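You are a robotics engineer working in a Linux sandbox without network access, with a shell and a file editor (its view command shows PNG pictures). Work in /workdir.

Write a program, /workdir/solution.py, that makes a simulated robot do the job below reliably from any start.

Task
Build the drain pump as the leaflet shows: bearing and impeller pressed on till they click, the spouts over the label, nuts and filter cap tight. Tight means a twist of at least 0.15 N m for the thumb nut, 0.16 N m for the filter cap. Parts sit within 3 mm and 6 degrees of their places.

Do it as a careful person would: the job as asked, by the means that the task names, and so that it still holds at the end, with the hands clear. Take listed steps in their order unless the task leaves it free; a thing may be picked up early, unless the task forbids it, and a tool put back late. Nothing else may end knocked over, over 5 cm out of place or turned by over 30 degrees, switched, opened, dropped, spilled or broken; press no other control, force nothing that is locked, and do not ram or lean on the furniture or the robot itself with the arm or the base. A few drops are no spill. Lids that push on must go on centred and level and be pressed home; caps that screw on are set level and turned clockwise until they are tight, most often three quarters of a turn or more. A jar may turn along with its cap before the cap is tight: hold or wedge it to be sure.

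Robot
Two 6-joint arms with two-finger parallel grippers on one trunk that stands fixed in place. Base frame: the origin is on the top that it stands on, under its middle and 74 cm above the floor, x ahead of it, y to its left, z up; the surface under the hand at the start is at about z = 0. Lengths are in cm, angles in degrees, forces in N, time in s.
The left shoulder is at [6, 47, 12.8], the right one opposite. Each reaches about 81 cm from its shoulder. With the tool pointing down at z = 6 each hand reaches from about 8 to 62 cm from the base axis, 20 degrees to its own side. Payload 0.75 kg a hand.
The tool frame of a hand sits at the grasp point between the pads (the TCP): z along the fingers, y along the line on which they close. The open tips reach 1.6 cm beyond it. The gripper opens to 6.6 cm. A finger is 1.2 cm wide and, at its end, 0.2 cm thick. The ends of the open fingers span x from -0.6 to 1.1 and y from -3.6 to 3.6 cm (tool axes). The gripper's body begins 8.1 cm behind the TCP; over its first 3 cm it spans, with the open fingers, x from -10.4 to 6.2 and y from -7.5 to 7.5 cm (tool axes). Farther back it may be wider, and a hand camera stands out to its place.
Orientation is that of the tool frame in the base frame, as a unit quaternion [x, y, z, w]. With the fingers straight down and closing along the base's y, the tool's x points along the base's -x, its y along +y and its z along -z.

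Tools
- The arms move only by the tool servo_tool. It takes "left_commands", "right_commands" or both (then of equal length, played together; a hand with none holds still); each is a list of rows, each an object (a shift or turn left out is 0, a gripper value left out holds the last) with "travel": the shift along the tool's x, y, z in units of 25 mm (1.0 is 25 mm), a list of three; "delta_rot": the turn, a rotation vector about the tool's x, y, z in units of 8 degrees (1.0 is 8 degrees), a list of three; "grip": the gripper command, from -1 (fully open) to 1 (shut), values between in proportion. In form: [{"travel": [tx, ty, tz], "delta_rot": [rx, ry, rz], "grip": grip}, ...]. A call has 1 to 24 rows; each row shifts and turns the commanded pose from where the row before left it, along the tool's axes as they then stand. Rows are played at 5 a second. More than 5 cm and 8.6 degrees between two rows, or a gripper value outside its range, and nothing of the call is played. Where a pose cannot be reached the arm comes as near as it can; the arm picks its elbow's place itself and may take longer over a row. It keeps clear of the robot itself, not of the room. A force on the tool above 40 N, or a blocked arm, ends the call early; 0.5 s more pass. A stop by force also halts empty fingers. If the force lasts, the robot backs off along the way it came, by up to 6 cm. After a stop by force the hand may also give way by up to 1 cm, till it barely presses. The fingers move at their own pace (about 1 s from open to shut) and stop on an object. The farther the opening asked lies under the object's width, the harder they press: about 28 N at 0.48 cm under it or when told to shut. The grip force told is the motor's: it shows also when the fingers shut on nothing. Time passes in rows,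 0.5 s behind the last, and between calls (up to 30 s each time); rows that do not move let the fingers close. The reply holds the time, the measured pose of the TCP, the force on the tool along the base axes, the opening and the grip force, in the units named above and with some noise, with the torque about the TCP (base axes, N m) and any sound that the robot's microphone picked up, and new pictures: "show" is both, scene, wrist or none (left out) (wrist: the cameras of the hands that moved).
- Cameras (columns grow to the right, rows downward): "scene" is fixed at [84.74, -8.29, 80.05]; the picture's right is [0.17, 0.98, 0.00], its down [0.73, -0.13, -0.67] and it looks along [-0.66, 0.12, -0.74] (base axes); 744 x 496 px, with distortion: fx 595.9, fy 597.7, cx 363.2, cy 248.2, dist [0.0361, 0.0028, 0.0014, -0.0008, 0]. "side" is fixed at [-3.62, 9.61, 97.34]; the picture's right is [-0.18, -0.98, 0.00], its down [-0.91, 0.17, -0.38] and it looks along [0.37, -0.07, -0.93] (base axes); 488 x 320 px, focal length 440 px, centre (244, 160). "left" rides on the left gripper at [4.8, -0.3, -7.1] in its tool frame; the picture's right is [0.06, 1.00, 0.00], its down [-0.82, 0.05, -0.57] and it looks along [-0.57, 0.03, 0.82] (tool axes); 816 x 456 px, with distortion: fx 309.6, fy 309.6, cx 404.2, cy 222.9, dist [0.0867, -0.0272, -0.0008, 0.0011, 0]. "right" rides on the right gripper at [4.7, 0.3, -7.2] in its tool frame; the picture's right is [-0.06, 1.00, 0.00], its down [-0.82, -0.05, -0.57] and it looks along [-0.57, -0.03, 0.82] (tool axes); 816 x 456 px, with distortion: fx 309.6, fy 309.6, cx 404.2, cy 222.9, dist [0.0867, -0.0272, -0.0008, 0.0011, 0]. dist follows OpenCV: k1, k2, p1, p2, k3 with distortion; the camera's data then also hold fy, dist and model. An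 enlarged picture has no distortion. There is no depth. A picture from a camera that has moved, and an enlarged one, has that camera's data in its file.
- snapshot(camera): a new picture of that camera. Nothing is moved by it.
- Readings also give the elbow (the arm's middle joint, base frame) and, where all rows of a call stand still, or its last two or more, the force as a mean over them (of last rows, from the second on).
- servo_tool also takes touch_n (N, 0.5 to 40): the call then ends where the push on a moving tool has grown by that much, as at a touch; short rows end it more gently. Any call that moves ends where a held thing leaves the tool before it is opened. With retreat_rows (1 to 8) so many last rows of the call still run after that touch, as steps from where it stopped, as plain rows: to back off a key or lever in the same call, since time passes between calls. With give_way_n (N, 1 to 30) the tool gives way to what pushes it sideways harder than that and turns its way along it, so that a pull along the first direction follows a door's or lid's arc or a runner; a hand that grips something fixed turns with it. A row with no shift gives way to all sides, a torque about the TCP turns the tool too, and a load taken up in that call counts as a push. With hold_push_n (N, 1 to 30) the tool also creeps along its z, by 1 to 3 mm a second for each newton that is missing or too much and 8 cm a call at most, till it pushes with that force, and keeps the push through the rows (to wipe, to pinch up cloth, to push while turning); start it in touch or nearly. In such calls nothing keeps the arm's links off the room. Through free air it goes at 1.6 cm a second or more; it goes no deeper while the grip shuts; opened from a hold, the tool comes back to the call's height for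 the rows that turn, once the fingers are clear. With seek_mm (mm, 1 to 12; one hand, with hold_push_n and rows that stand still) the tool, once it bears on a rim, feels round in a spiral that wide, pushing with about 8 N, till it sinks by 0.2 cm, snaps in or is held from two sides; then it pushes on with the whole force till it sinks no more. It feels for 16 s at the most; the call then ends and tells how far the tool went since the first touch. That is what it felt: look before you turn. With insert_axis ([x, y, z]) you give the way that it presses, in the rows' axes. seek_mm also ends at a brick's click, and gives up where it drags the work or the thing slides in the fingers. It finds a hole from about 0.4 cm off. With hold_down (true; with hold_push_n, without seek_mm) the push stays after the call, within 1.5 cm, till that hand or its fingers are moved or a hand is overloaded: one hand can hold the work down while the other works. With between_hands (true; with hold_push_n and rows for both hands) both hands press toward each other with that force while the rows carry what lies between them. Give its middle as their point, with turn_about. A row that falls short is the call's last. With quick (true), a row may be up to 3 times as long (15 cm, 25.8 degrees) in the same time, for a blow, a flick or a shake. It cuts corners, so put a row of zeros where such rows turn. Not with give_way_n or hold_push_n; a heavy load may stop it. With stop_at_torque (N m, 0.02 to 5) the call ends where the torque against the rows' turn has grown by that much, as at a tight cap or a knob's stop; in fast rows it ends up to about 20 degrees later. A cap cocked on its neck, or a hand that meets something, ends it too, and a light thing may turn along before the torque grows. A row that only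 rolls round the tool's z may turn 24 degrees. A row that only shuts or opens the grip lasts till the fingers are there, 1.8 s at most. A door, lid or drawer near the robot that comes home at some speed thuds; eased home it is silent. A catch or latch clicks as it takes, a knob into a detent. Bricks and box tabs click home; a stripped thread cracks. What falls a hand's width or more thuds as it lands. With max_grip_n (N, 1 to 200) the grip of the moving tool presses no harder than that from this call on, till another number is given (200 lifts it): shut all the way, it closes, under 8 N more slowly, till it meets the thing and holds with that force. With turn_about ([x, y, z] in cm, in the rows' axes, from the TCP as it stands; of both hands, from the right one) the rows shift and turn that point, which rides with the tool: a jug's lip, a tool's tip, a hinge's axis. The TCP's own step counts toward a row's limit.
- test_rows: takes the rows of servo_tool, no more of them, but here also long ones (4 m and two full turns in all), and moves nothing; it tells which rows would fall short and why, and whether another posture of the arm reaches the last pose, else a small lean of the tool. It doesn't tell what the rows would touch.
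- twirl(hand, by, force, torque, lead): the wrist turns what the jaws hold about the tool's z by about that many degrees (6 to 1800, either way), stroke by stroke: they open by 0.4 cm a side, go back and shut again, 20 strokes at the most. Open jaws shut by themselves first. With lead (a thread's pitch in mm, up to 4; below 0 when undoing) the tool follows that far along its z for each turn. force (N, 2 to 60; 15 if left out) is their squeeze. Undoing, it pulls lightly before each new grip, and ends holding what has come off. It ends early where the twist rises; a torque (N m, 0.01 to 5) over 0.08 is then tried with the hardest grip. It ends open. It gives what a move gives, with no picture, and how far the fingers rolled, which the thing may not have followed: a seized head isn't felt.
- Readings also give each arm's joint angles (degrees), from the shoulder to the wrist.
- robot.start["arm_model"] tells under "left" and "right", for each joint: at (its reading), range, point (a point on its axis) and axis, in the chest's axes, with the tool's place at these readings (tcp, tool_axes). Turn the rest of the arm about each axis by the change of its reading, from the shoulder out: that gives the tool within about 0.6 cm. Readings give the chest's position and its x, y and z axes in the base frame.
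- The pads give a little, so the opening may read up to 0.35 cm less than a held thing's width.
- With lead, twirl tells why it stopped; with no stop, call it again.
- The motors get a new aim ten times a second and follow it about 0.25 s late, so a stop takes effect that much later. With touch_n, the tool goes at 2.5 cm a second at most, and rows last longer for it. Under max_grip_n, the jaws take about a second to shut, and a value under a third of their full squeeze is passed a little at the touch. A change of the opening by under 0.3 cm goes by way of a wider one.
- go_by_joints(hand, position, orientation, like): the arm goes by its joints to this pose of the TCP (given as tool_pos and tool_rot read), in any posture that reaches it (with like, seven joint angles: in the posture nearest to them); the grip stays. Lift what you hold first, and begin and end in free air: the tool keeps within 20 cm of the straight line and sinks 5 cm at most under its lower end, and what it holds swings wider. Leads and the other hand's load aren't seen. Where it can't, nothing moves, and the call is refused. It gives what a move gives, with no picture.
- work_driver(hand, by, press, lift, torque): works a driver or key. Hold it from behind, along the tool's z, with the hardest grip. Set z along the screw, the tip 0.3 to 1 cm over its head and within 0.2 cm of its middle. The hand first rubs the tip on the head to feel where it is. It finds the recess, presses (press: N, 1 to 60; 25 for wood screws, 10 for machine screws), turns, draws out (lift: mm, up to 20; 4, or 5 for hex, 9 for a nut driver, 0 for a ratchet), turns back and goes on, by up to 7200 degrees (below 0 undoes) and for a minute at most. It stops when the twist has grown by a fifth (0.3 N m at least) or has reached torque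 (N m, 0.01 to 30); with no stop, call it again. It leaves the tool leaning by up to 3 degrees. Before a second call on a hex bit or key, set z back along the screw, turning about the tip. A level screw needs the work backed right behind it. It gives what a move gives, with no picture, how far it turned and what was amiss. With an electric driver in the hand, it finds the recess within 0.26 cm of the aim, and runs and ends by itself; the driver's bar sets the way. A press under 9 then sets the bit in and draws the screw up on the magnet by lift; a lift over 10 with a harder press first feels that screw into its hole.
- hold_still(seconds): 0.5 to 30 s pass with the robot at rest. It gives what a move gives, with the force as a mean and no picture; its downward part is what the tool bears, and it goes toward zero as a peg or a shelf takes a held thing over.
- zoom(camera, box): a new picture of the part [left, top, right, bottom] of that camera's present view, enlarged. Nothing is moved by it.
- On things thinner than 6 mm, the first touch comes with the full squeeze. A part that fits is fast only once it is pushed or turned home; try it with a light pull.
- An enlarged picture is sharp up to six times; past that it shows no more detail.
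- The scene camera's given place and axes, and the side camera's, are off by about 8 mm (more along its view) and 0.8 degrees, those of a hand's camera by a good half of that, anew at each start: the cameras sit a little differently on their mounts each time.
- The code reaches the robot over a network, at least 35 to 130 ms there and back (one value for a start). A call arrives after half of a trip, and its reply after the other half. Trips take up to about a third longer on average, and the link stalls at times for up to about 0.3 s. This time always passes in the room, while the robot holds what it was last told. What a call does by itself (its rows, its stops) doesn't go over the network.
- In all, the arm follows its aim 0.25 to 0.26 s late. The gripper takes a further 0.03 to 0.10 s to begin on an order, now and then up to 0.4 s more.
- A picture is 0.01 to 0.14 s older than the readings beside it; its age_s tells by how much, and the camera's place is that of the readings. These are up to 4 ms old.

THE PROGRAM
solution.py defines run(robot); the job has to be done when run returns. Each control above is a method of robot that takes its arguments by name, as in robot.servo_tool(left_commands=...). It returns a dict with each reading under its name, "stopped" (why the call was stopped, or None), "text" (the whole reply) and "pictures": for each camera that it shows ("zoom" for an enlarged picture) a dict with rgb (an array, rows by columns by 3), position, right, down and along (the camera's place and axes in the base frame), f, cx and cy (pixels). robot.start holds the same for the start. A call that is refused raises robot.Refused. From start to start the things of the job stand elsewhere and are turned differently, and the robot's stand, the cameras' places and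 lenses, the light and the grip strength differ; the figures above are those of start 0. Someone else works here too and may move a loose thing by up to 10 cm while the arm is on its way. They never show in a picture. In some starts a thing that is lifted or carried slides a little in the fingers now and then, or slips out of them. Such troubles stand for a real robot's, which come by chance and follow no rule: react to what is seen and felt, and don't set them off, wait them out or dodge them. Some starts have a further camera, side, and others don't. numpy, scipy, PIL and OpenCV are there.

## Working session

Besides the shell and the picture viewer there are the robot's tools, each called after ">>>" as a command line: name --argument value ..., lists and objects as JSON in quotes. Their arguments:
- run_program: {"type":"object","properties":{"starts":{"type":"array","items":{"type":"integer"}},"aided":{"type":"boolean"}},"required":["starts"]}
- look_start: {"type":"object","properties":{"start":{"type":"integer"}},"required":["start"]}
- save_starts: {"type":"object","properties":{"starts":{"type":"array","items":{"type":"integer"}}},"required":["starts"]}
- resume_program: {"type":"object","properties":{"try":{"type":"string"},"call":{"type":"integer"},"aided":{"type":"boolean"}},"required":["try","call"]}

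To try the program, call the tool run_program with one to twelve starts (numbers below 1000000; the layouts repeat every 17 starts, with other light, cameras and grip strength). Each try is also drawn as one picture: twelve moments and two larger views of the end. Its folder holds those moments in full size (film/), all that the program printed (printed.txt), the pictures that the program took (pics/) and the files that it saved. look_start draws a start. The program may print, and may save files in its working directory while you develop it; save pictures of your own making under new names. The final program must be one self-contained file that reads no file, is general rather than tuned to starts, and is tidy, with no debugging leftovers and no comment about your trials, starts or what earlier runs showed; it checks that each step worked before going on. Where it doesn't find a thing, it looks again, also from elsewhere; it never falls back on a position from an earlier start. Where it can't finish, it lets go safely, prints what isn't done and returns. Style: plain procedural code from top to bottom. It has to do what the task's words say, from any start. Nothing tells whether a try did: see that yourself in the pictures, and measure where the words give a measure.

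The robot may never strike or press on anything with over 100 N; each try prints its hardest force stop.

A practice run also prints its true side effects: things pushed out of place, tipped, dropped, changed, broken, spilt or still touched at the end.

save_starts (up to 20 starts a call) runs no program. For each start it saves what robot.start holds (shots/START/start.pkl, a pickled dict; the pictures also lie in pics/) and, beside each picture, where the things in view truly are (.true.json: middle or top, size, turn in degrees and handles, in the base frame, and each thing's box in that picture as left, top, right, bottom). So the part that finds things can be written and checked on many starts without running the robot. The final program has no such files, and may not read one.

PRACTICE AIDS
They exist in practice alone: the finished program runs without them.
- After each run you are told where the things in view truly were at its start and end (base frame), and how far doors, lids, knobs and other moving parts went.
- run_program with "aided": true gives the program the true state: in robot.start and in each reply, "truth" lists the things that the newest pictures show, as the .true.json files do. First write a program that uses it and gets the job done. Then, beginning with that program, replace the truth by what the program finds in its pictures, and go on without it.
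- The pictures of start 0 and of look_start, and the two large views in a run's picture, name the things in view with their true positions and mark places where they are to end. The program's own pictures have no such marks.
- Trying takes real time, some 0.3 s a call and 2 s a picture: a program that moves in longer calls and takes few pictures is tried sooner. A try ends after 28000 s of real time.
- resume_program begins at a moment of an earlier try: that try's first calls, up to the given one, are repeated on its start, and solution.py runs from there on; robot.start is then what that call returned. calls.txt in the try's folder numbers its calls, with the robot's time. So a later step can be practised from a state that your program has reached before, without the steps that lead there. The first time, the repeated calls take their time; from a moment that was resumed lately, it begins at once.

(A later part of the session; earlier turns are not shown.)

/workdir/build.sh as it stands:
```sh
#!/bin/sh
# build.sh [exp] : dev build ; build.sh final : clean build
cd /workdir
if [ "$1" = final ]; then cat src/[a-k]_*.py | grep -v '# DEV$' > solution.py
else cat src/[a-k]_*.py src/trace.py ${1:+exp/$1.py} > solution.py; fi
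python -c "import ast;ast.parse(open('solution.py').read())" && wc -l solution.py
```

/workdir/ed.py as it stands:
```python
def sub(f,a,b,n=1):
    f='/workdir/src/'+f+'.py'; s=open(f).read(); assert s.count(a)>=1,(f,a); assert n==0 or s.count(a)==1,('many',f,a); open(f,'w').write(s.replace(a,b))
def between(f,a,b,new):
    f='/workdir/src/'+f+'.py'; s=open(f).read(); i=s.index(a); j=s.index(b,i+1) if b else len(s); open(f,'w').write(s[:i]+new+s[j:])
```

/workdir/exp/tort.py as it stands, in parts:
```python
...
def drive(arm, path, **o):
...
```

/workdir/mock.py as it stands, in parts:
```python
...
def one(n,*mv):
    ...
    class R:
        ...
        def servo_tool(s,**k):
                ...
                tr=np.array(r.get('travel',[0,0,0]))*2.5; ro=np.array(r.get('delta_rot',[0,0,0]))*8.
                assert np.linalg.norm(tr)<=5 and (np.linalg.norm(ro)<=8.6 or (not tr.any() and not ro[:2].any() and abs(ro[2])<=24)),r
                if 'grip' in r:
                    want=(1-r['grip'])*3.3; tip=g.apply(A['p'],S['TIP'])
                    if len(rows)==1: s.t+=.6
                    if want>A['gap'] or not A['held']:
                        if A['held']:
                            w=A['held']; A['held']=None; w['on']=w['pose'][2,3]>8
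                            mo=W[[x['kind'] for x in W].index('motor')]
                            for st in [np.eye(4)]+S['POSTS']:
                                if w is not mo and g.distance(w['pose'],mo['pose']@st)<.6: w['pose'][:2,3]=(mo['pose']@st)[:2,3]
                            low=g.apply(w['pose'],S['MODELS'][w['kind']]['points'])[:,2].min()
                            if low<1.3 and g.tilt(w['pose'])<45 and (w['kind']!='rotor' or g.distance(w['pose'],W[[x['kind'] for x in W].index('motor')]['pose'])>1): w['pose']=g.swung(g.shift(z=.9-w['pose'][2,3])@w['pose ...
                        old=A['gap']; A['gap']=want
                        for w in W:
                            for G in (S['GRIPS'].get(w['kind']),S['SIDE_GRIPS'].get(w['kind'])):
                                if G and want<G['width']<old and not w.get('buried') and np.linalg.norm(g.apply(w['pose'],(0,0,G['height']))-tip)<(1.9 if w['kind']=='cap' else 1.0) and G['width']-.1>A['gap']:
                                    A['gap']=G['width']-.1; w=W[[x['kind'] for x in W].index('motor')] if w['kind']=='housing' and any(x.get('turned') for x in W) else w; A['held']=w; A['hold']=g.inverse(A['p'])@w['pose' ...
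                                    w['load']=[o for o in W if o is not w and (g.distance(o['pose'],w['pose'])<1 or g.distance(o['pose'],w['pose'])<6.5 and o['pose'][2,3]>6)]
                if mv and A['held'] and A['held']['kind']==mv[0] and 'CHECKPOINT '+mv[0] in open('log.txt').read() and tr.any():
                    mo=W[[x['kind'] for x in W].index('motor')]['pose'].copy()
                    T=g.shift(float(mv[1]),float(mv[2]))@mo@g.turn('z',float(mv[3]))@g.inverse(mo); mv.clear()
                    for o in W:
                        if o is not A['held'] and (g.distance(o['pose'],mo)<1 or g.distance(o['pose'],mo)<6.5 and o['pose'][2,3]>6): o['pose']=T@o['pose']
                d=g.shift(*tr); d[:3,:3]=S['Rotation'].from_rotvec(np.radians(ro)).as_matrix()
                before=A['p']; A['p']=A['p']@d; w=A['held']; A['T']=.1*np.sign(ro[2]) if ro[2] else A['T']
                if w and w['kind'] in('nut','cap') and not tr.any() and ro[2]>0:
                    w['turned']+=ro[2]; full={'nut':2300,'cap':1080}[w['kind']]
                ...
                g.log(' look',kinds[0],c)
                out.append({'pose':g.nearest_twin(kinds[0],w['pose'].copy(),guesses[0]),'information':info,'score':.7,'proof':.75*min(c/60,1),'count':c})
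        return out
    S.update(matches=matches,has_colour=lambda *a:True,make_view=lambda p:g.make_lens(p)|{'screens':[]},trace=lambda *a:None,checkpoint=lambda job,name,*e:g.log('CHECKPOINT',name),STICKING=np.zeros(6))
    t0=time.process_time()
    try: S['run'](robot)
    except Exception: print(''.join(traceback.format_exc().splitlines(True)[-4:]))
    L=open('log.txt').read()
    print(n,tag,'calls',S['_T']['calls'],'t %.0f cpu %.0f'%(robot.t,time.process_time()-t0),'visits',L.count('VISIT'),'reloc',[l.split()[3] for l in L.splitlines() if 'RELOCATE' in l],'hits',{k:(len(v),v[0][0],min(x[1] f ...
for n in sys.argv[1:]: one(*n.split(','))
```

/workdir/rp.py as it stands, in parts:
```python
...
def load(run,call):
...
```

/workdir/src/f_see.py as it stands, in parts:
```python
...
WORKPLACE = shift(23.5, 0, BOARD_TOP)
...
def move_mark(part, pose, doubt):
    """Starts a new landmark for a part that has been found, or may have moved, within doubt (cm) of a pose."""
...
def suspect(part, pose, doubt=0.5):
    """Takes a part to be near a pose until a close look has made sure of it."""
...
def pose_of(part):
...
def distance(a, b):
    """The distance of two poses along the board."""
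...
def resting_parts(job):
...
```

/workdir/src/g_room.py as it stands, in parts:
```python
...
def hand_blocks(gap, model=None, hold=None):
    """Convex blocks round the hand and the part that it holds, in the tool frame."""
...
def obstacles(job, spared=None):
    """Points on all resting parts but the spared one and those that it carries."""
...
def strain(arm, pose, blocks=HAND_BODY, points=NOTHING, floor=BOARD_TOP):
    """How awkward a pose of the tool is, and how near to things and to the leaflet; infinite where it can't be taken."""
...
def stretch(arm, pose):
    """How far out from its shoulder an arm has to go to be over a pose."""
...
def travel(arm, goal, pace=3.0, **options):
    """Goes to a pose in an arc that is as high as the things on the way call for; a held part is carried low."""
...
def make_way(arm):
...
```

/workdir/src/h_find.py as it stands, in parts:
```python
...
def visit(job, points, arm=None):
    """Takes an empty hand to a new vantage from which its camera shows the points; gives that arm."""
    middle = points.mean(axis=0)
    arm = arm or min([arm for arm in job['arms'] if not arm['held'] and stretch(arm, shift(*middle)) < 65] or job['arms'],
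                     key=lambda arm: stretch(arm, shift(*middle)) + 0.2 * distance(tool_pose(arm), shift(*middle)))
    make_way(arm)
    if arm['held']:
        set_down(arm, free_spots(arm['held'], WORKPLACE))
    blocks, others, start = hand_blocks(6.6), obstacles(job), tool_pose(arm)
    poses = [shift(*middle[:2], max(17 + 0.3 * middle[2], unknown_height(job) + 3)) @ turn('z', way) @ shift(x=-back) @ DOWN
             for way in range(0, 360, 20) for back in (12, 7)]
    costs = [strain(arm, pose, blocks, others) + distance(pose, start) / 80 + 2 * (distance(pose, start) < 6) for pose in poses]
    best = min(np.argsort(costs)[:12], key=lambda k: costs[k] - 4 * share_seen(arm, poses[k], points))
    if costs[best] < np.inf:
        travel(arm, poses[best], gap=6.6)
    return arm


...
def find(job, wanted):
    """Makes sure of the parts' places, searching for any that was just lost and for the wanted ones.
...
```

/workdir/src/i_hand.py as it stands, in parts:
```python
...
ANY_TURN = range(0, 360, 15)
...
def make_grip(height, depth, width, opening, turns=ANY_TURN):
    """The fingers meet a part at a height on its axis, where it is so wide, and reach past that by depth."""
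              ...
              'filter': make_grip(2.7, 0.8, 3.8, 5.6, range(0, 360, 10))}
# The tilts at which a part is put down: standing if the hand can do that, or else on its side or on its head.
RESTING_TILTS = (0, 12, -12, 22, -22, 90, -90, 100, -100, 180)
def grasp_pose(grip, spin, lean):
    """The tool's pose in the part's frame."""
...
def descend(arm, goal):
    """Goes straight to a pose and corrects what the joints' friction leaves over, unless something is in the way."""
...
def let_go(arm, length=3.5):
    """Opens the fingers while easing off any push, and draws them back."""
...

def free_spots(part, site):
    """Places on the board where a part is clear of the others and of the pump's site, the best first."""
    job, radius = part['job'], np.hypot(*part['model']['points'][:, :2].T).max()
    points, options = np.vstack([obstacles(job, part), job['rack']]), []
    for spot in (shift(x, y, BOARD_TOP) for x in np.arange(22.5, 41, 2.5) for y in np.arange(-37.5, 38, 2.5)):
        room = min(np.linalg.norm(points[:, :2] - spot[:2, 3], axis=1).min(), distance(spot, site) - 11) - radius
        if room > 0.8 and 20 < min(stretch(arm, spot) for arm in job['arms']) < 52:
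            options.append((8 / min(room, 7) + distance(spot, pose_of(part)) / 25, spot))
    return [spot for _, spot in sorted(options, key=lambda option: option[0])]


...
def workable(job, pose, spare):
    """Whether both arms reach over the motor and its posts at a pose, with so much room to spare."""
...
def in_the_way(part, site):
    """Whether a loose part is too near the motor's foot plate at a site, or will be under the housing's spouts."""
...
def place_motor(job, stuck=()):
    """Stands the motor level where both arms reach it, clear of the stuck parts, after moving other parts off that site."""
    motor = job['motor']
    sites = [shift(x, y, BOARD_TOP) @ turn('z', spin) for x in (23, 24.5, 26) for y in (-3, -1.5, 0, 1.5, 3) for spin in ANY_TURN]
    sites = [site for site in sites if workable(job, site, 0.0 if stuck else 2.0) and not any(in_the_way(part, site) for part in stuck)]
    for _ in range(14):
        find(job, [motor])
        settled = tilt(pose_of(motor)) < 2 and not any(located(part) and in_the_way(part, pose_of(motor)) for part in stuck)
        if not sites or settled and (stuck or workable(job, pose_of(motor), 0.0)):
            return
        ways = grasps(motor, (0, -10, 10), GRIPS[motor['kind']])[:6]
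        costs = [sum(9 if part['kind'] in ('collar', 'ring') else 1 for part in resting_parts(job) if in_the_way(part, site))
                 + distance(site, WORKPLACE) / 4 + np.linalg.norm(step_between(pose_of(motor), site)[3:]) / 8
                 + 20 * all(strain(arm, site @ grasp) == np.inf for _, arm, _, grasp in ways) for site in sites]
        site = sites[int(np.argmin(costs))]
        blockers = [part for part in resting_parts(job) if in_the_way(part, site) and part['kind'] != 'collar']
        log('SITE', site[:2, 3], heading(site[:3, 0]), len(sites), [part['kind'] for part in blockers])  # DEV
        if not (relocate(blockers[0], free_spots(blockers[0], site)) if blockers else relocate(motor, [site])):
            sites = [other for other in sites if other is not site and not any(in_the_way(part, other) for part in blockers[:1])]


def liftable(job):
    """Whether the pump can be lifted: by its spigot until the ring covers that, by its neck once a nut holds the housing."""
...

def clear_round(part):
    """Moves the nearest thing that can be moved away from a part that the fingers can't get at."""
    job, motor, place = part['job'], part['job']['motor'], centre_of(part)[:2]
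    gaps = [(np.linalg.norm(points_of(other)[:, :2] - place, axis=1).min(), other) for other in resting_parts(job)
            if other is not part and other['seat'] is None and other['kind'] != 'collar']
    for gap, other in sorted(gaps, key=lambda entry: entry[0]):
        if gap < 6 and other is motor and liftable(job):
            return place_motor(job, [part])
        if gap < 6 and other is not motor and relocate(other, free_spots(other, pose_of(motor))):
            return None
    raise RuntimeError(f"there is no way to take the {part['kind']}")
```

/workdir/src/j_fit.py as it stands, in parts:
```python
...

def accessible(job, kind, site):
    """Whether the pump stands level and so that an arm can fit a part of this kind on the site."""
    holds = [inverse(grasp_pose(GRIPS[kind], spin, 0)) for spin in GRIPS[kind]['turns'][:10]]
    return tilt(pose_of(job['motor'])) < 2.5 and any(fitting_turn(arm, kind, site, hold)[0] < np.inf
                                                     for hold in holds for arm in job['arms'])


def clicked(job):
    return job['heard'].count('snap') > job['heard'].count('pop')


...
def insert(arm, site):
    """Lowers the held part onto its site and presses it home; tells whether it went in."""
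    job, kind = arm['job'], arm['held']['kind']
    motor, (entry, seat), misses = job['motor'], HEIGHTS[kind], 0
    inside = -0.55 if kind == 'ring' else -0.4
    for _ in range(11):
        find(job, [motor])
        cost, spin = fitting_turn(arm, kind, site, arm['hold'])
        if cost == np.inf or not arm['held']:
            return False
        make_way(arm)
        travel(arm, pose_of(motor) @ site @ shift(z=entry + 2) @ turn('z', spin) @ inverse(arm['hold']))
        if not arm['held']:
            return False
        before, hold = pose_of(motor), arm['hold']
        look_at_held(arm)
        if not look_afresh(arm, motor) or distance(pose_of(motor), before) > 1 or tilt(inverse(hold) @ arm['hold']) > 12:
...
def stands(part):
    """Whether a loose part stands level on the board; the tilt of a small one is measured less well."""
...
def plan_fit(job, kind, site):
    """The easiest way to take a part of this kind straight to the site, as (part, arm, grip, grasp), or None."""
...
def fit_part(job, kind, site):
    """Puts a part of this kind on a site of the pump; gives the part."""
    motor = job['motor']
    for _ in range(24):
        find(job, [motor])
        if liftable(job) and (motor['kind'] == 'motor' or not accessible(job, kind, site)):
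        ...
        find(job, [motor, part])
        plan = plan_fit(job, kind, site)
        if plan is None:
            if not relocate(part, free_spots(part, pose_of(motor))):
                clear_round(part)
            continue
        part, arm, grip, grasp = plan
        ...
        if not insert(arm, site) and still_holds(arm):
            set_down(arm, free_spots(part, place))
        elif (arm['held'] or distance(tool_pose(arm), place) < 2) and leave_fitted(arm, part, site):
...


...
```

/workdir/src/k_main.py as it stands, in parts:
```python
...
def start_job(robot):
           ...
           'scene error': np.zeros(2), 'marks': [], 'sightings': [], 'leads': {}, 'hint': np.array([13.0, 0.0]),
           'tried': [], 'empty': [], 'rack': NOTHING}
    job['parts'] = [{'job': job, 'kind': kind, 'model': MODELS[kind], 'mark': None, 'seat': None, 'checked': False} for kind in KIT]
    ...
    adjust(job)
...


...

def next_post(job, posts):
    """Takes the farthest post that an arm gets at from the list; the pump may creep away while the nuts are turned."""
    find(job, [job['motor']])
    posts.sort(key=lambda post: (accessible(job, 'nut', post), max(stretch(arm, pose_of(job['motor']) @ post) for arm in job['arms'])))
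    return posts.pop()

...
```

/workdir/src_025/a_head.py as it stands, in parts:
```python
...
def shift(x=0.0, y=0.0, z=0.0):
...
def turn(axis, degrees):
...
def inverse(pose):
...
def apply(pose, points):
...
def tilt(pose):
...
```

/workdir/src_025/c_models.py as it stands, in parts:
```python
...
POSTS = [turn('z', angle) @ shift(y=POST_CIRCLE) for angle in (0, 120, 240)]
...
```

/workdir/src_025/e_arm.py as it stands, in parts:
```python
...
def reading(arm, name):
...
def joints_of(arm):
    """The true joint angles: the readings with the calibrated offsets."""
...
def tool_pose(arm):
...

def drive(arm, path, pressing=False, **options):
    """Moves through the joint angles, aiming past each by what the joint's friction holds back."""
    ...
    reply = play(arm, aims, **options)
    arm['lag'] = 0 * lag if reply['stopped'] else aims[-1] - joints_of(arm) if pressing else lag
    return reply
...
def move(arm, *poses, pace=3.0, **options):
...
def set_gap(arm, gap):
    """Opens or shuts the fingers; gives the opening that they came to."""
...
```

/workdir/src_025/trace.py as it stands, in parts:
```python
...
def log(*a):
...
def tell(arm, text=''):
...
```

```bash
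cd /workdir && cat > /tmp/e3.py <<'EOF'
from ed import *
between('j_fit', 'def accessible(job, kind, site):', 'def clicked(job):', '')
sub('j_fit', '''        find(job, [motor])
        if liftable(job) and (motor['kind'] == 'motor' or not accessible(job, kind, site)):
            place_motor(job)
''', '')
sub('j_fit', '''        plan = plan_fit(job, kind, site)
''', '''        plan = plan_fit(job, kind, site)
        if astray(job, 2 if plan is None and stands(part) else 5):
            restore_pump(job)
            continue
''')
sub('j_fit', "if cost == np.inf or not arm['held']:", "if cost == np.inf or not arm['held'] or astray(job, 6):")
sub('k_main', '''def next_post(job, posts):
    """Takes the farthest post that an arm gets at from the list; the pump may creep away while the nuts are turned."""
    find(job, [job['motor']])
    posts.sort(key=lambda post: (accessible(job, 'nut', post), max(stretch(arm, pose_of(job['motor']) @ post) for arm in job['arms'])))
''', '''def next_post(job, posts):
    """Takes the post that is hardest to reach from the list, since the pump may creep while the nuts are turned."""
    find(job, [job['motor']])
    posts.sort(key=lambda post: max(stretch(arm, pose_of(job['motor']) @ post) for arm in job['arms']))
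''')
sub('i_hand', '''def clear_round(part):''', '''def astray(job, limit):
    """Whether the pump is tilted, or stands awkwardly and more than limit (cm) from the workplace."""
    pose = pose_of(job['motor'])
    return tilt(pose) > 3 or distance(pose, WORKPLACE) > limit and not workable(job, pose, 0.0)


def restore_pump(job):
    """Takes the pump back to the workplace; while it can't be lifted, it is slid there by a stud."""
    motor = job['motor']
    if liftable(job):
        place_motor(job)
        return
    way, blocks, points = shift(*(WORKPLACE - pose_of(motor))[:2, 3]), hand_blocks(STUD_GRIP['opening']), obstacles(job)
    poses = [pose_of(motor) @ post @ grasp_pose(STUD_GRIP, spin, 0) for post in POSTS for spin in ANY_TURN]
    cost, arm, pose = min(((strain(arm, pose, blocks, points) + strain(arm, shift(z=2) @ way @ pose) + distance(pose, WORKPLACE),
                            arm, pose) for arm in job['arms'] for pose in poses), key=lambda option: option[0])
    if cost == np.inf:
        raise RuntimeError('the pump is out of reach')
    make_way(arm)
    travel(arm, shift(z=3) @ pose, gap=STUD_GRIP['opening'])
    descend(arm, pose)
    if set_gap(arm, 0) > 0.15:
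        tell(arm, 'DRAG')  # DEV
        move(arm, way @ pose, pace=0.6, rest=1)
        suspect(motor, way @ pose_of(motor), 2.0)
    else:
        suspect(motor, pose_of(motor))
    let_go(arm)


def clear_round(part):''')
sub('i_hand', '''# The tilts at which a part is put down''', '''STUD_GRIP = make_grip(8.9, 0.4, 0.6, 2.5)
# The tilts at which a part is put down''')
sub('i_hand', '''def free_spots(part, site):
    """Places on the board where a part is clear of the others and of the pump's site, the best first."""''', '''def free_spots(part, site=WORKPLACE):
    """Places on the board where a part is clear of the others and of the pump's site, the best first."""''')
sub('i_hand', "free_spots(other, pose_of(motor))", "free_spots(other)")
sub('j_fit', "free_spots(part, pose_of(motor))", "free_spots(part)")
sub('j_fit', "free_spots(part, place)", "free_spots(part)")
sub('k_main', "free_spots(arm['held'], WORKPLACE)", "free_spots(arm['held'])")
sub('h_find', "free_spots(arm['held'], WORKPLACE)", "free_spots(arm['held'])")
sub('e_arm', "def drive(arm, path, pressing=False, **options):", "def drive(arm, path, **options):")
sub('e_arm', " else aims[-1] - joints_of(arm) if pressing else lag", " else lag")
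EOF
grep -n "pressing=" src/*.py exp/tort.py; PYTHONPATH=. python /tmp/e3.py && ./build.sh && python - <<'EOF'
s=open('/workdir/mock.py').read()
s=s.replace("""                if mv and A['held']""","""                    mo=W[[x['kind'] for x in W].index('motor')]
                    if not A['held'] and A['gap']<.3 and any(np.linalg.norm(g.apply(mo['pose']@p,(0,0,8.9))-tip)<.8 for p in S['POSTS']):
                        A['gap']=.5; A['held']=mo; A['hold']=g.inverse(A['p'])@mo['pose']; mo['load']=[o for o in W if o is not mo and (g.distance(o['pose'],mo['pose'])<1 or g.distance(o['pose'],mo['pose'])<6.5 and o['pose'][2,3]>6)]
                if mv and A['held']""")
s=s.replace("'hits',{","'drags',L.count('DRAG'),'hits',{")
open('/workdir/mock.py','w').write(s)
EOF
(python mock.py 2,housing,-6,2,20 7,rotor,10,0,0 3,cap,10,0,0 4,ring,9,0,30 > /tmp/m1.txt 2>&1 & python mock.py 11,nut,10,0,0 15,filter,2,-9,40 10,housing,9.5,0,0 1,filter,0,-4.5,0; wait; cat /tmp/m1.txt) | cut -c1-300
```

```text
src/e_arm.py:106:def drive(arm, path, pressing=False, **options):
2080 solution.py
11 nut 10 0 0 calls 530 t 737 cpu 27 visits 14 reloc ['bearing', 'motor'] drags 1 hits {('motor', None): (6, 141, -0.1), ('housing', 'nut'): (31, 265, -0.3)}
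15 filter 2 -9 40 calls 523 t 729 cpu 18 visits 11 reloc ['impeller', 'motor', 'pump'] drags 0 hits {('motor', None): (6, 125, -0.1), ('housing', 'nut'): (32, 210, -0.3), ('housing', 'motor'): (29, 441, -0.3)}
10 housing 9.5 0 0 calls 525 t 737 cpu 24 visits 10 reloc ['nut', 'motor'] drags 1 hits {('housing', 'nut'): (4, 406, -0.2)}
1 filter 0 -4.5 0 calls 493 t 691 cpu 16 visits 9 reloc ['nut', 'motor'] drags 0 hits {('motor', None): (6, 125, -0.1), ('housing', 'nut'): (5, 208, -0.2)}
2 housing -6 2 20 calls 486 t 684 cpu 22 visits 9 reloc ['motor'] drags 1 hits {('motor', None): (6, 108, -0.1), ('housing', 'nut'): (5, 295, -0.2)}
7 rotor 10 0 0 calls 509 t 703 cpu 22 visits 11 reloc ['motor', 'motor'] drags 0 hits {('motor', None): (6, 162, -0.1), ('housing', 'nut'): (4, 390, -0.2)}
3 cap 10 0 0 calls 524 t 734 cpu 18 visits 12 reloc ['filter', 'motor', 'pump'] drags 0 hits {('motor', None): (6, 129, -0.1), ('housing', 'nut'): (4, 358, -0.2), ('housing', 'motor'): (5, 466, -0.3), ('filter', 'motor'): (4, 466, -0.2)}
4 ring 9 0 30 calls 525 t 744 cpu 22 visits 13 reloc ['nut', 'motor', 'motor'] drags 0 hits {('motor', None): (6, 130, -0.1), ('housing', 'nut'): (4, 406, -0.2)}
```

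```bash
cd /workdir && cat > /tmp/e4.py <<'EOF'
from ed import *
sub('i_hand', '''    """Whether the pump is tilted, or stands awkwardly and more than limit (cm) from the workplace."""
    pose = pose_of(job['motor'])
    return tilt(pose) > 3 or distance(pose, WORKPLACE) > limit and not workable(job, pose, 0.0)
''', '''    """Whether the pump should go back, being tilted, or awkwardly placed and more than limit (cm) from the workplace."""
    pose = pose_of(job['motor'])
    return job['restored'] < 5 and (tilt(pose) > 3 or distance(pose, WORKPLACE) > limit and not workable(job, pose, 0.0))
''')
sub('i_hand', '''    motor = job['motor']
    if liftable(job):
''', '''    motor = job['motor']
    job['restored'] += 1
    if liftable(job):
''')
sub('k_main', "'empty': [], ", "'empty': [], 'restored': 0, ")
EOF
PYTHONPATH=. python /tmp/e4.py
python - <<'EOF'
import json,glob
for n in range(17):
    for t in json.load(open(glob.glob('/workdir/shots/%d/pics/*scene*.true.json'%n)[0]))['things']:
        if t['name']=='pump motor': print(n,t['centre'],end='; ')
EOF
cat > exp/tort.py <<'EOF'
import sys as _sys
_PLAN = {(27.2, 5.6): (('housing', 9, 0), ['rotor', 'cap']), (18.3, -0.6): (('filter', 2, -9), ['housing', 'nut']),
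         (36.7, -6.2): (('nut', -7, 3), ['bearing', 'impeller']), (38.8, 1.5): (('cap', 10, 0), ['rotor', 'nut']),
         (23.8, -3.5): (('ring', 0, 9), ['rotor', 'rotor', 'cap']), (21.8, -10.8): (('rotor', -9, 0), ['nut', 'nut', 'filter']),
         (18.9, -22.5): (('bearing', 6, 6), ['impeller', 'housing']), (30.2, 5.3): (('housing', -6, 2), ['ring', 'nut']),
         (40.1, 14.1): (('nut', 8, -5), ['housing', 'filter']), (38.3, 6.5): (('cap', -8, -3), ['rotor', 'bearing', 'nut']),
         (32.0, -4.0): (('housing', 0, -9), ['rotor', 'bearing']), (17.2, 2.1): (('impeller', -4, -8), ['impeller', 'housing'])}
_start_job1, _drive1, _fit_part1, _insert1 = start_job, drive, fit_part, insert
def start_job(robot):
    job = _start_job1(robot)
    c = [t['centre'] for t in robot.start['truth'] if t['name'] == 'pump motor']
    key = min(_PLAN, key=lambda k: np.hypot(k[0] - c[0][0], k[1] - c[0][1])) if c else (27.2, 5.6)
    job['shove'], job['drops'] = _PLAN[key]
    job['rng'] = np.random.default_rng(int(key[0] * 10) + 1)
    job['extra'] = (['motor', 'rotor', 'bearing', 'impeller', 'ring', 'housing', 'nut', 'filter', 'cap'], list(POSTS))
    print('PLAN', _PLAN[key])
    return job
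def drive(arm, path, **o):
    job = arm['job']
    if arm['held'] and arm['held']['kind'] in job.get('drops', ()) and _sys._getframe(1).f_code.co_name == 'travel' and _sys._getframe(2).f_code.co_name == 'insert' and len(path) > 4:
        job['drops'].remove(arm['held']['kind'])
        _drive1(arm, path[:int(len(path) * job['rng'].uniform(.35, .8))])
        tell(arm, 'DROP ' + arm['held']['kind'])
        set_gap(arm, reading(arm, 'finger_gap') + .8); move(arm, shift(z=2) @ tool_pose(arm)); set_gap(arm, 0)
        return
    return _drive1(arm, path, **o)
def fit_part(job, kind, site):
    global WORKPLACE, liftable
    if job.get('shove') and job['shove'][0] == kind:
        motor = job['motor']; find(job, [motor]); old = pose_of(motor)
        for a in (0, 20, -20, 40, -40, 60, -60, 90, -90, 130, -130, 180):
            d = apply(turn('z', a), (*job['shove'][1:], 0))
            if not any(in_the_way(p, shift(*d * s) @ old) for p in resting_parts(job) for s in (.5, .85)): break
        job['shove'] = None
        log('SHOVE', d)
        keep = WORKPLACE, liftable, list(POSTS)
        WORKPLACE, liftable = shift(*d) @ old, lambda job: False
        POSTS[:] = [p for p in POSTS if not any(o['kind'] == 'nut' and o['seat'] is not None and distance(o['seat'], p) < 1 for o in job['parts'])]
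        try: restore_pump(job)
        except RuntimeError: log('NO SHOVE')
        WORKPLACE, liftable, POSTS[:] = keep
        job['restored'] = 99; find(job, [motor]); job['false'] = old
        log('SHOVED', pose_of(motor)[:3, 3], tilt(pose_of(motor)))
    return _fit_part1(job, kind, site)
def insert(arm, site):
    job = arm['job']
    if job.get('false') is not None:
        move_mark(job['motor'], job.pop('false'), .3); job['restored'] = 0; log('FOOLED')
    return _insert1(arm, site)
_plan_fit1 = plan_fit
def plan_fit(job, kind, site):
    mark = job['motor']['mark']
    if job.get('false') is not None: job['motor']['mark'] = mark | {'pose': job['false']}
    plan = _plan_fit1(job, kind, site); job['motor']['mark'] = mark
    return plan
EOF
./build.sh tort
```

```text
0 [27.2, 5.6, 5.6]; 1 [38.3, 6.5, 5.6]; 2 [18.3, -0.6, 5.6]; 3 [36.7, -6.2, 5.6]; 4 [40.1, 14.1, 5.6]; 5 [38.8, 1.5, 5.6]; 6 [37.4, 1.5, 5.6]; 7 [23.8, -3.5, 5.6]; 8 [21.8, -10.8, 5.6]; 9 [13.0, -22.9, 5.3]; 10 [18.9, -22.5, 5.6]; 11 [30.2, 5.3, 5.6]; 12 [36.3, -6.4, 5.6]; 13 [36.8, 1.4, 5.6]; 14 [16.1, 1.0, 5.6]; 15 [32.0, -4.0, 5.6]; 16 [17.2, 2.1, 5.7]; 2136 solution.py
```

```bash
cd /workdir; ls; cat build.sh; cat exp/tort.py; wc -l src/*.py solution.py
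```

```text
a.pkl
b.pkl
build.sh
cal.pkl
cs.py
dev.py
dimfit.py
ds.pkl
ds.py
ds2.pkl
ds2.py
ds3.py
ds4.py
ds5.pkl
ds5.py
ds6.py
ds7.py
ed.py
exp
hs.py
ins.py
lg.sh
mock.py
mont.py
motor_fit.pkl
mv.py
nl.sh
nutv.py
old
pics
pmodels.py
rc.py
resume.sh
rp.py
rt.py
rt2.py
rt3.py
rt4.py
runs
shots
shrink.py
solution.py
sp.py
src
src_020
src_022
src_023
src_024
src_025
st.py
start0
t1.py
t10.py
t11.py
t12.py
t13.py
t14.py
t2.py
t3.py
t4.py
t5.py
t6.py
t7.py
t8.py
t9.py
tv.py
two.py
#!/bin/sh
# build.sh [exp] : dev build ; build.sh final : clean build
cd /workdir
if [ "$1" = final ]; then cat src/[a-k]_*.py | grep -v '# DEV$' > solution.py
else cat src/[a-k]_*.py src/trace.py ${1:+exp/$1.py} > solution.py; fi
python -c "import ast;ast.parse(open('solution.py').read())" && wc -l solution.py
import sys as _sys
_PLAN = {(27.2, 5.6): (('housing', 9, 0), ['rotor', 'cap']), (18.3, -0.6): (('filter', 2, -9), ['housing', 'nut']),
         (36.7, -6.2): (('nut', -7, 3), ['bearing', 'impeller']), (38.8, 1.5): (('cap', 10, 0), ['rotor', 'nut']),
         (23.8, -3.5): (('ring', 0, 9), ['rotor', 'rotor', 'cap']), (21.8, -10.8): (('rotor', -9, 0), ['nut', 'nut', 'filter']),
         (18.9, -22.5): (('bearing', 6, 6), ['impeller', 'housing']), (30.2, 5.3): (('housing', -6, 2), ['ring', 'nut']),
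         (40.1, 14.1): (('nut', 8, -5), ['housing', 'filter']), (38.3, 6.5): (('cap', -8, -3), ['rotor', 'bearing', 'nut']),
         (32.0, -4.0): (('housing', 0, -9), ['rotor', 'bearing']), (17.2, 2.1): (('impeller', -4, -8), ['impeller', 'housing'])}
_start_job1, _drive1, _fit_part1, _insert1 = start_job, drive, fit_part, insert
def start_job(robot):
    job = _start_job1(robot)
    c = [t['centre'] for t in robot.start['truth'] if t['name'] == 'pump motor']
    key = min(_PLAN, key=lambda k: np.hypot(k[0] - c[0][0], k[1] - c[0][1])) if c else (27.2, 5.6)
    job['shove'], job['drops'] = _PLAN[key]
    job['rng'] = np.random.default_rng(int(key[0] * 10) + 1)
    job['extra'] = (['motor', 'rotor', 'bearing', 'impeller', 'ring', 'housing', 'nut', 'filter', 'cap'], list(POSTS))
    print('PLAN', _PLAN[key])
    return job
def drive(arm, path, **o):
    job = arm['job']
    if arm['held'] and arm['held']['kind'] in job.get('drops', ()) and _sys._getframe(1).f_code.co_name == 'travel' and _sys._getframe(2).f_code.co_name == 'insert' and len(path) > 4:
        job['drops'].remove(arm['held']['kind'])
        _drive1(arm, path[:int(len(path) * job['rng'].uniform(.35, .8))])
        tell(arm, 'DROP ' + arm['held']['kind'])
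        set_gap(arm, reading(arm, 'finger_gap') + .8); move(arm, shift(z=2) @ tool_pose(arm)); set_gap(arm, 0)
        return
    return _drive1(arm, path, **o)
def fit_part(job, kind, site):
    global WORKPLACE, liftable
    if job.get('shove') and job['shove'][0] == kind:
        motor = job['motor']; find(job, [motor]); old = pose_of(motor)
        for a in (0, 20, -20, 40, -40, 60, -60, 90, -90, 130, -130, 180):
            d = apply(turn('z', a), (*job['shove'][1:], 0))
            if not any(in_the_way(p, shift(*d * s) @ old) for p in resting_parts(job) for s in (.5, .85)): break
        job['shove'] = None
        log('SHOVE', d)
        keep = WORKPLACE, liftable, list(POSTS)
        WORKPLACE, liftable = shift(*d) @ old, lambda job: False
        POSTS[:] = [p for p in POSTS if not any(o['kind'] == 'nut' and o['seat'] is not None and distance(o['seat'], p) < 1 for o in job['parts'])]
        try: restore_pump(job)
        except RuntimeError: log('NO SHOVE')
        WORKPLACE, liftable, POSTS[:] = keep
        job['restored'] = 99; find(job, [motor]); job['false'] = old
        log('SHOVED', pose_of(motor)[:3, 3], tilt(pose_of(motor)))
    return _fit_part1(job, kind, site)
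def insert(arm, site):
    job = arm['job']
    if job.get('false') is not None:
        move_mark(job['motor'], job.pop('false'), .3); job['restored'] = 0; log('FOOLED')
    return _insert1(arm, site)
_plan_fit1 = plan_fit
def plan_fit(job, kind, site):
    mark = job['motor']['mark']
    if job.get('false') is not None: job['motor']['mark'] = mark | {'pose': job['false']}
    plan = _plan_fit1(job, kind, site); job['motor']['mark'] = mark
    return plan
    90 src/a_head.py
   112 src/b_geom.py
    94 src/c_models.py
   231 src/d_fit.py
   185 src/e_arm.py
   276 src/f_see.py
   123 src/g_room.py
   253 src/h_find.py
   290 src/i_hand.py
   297 src/j_fit.py
    64 src/k_main.py
    66 src/trace.py
  2136 solution.py
  4217 total
```

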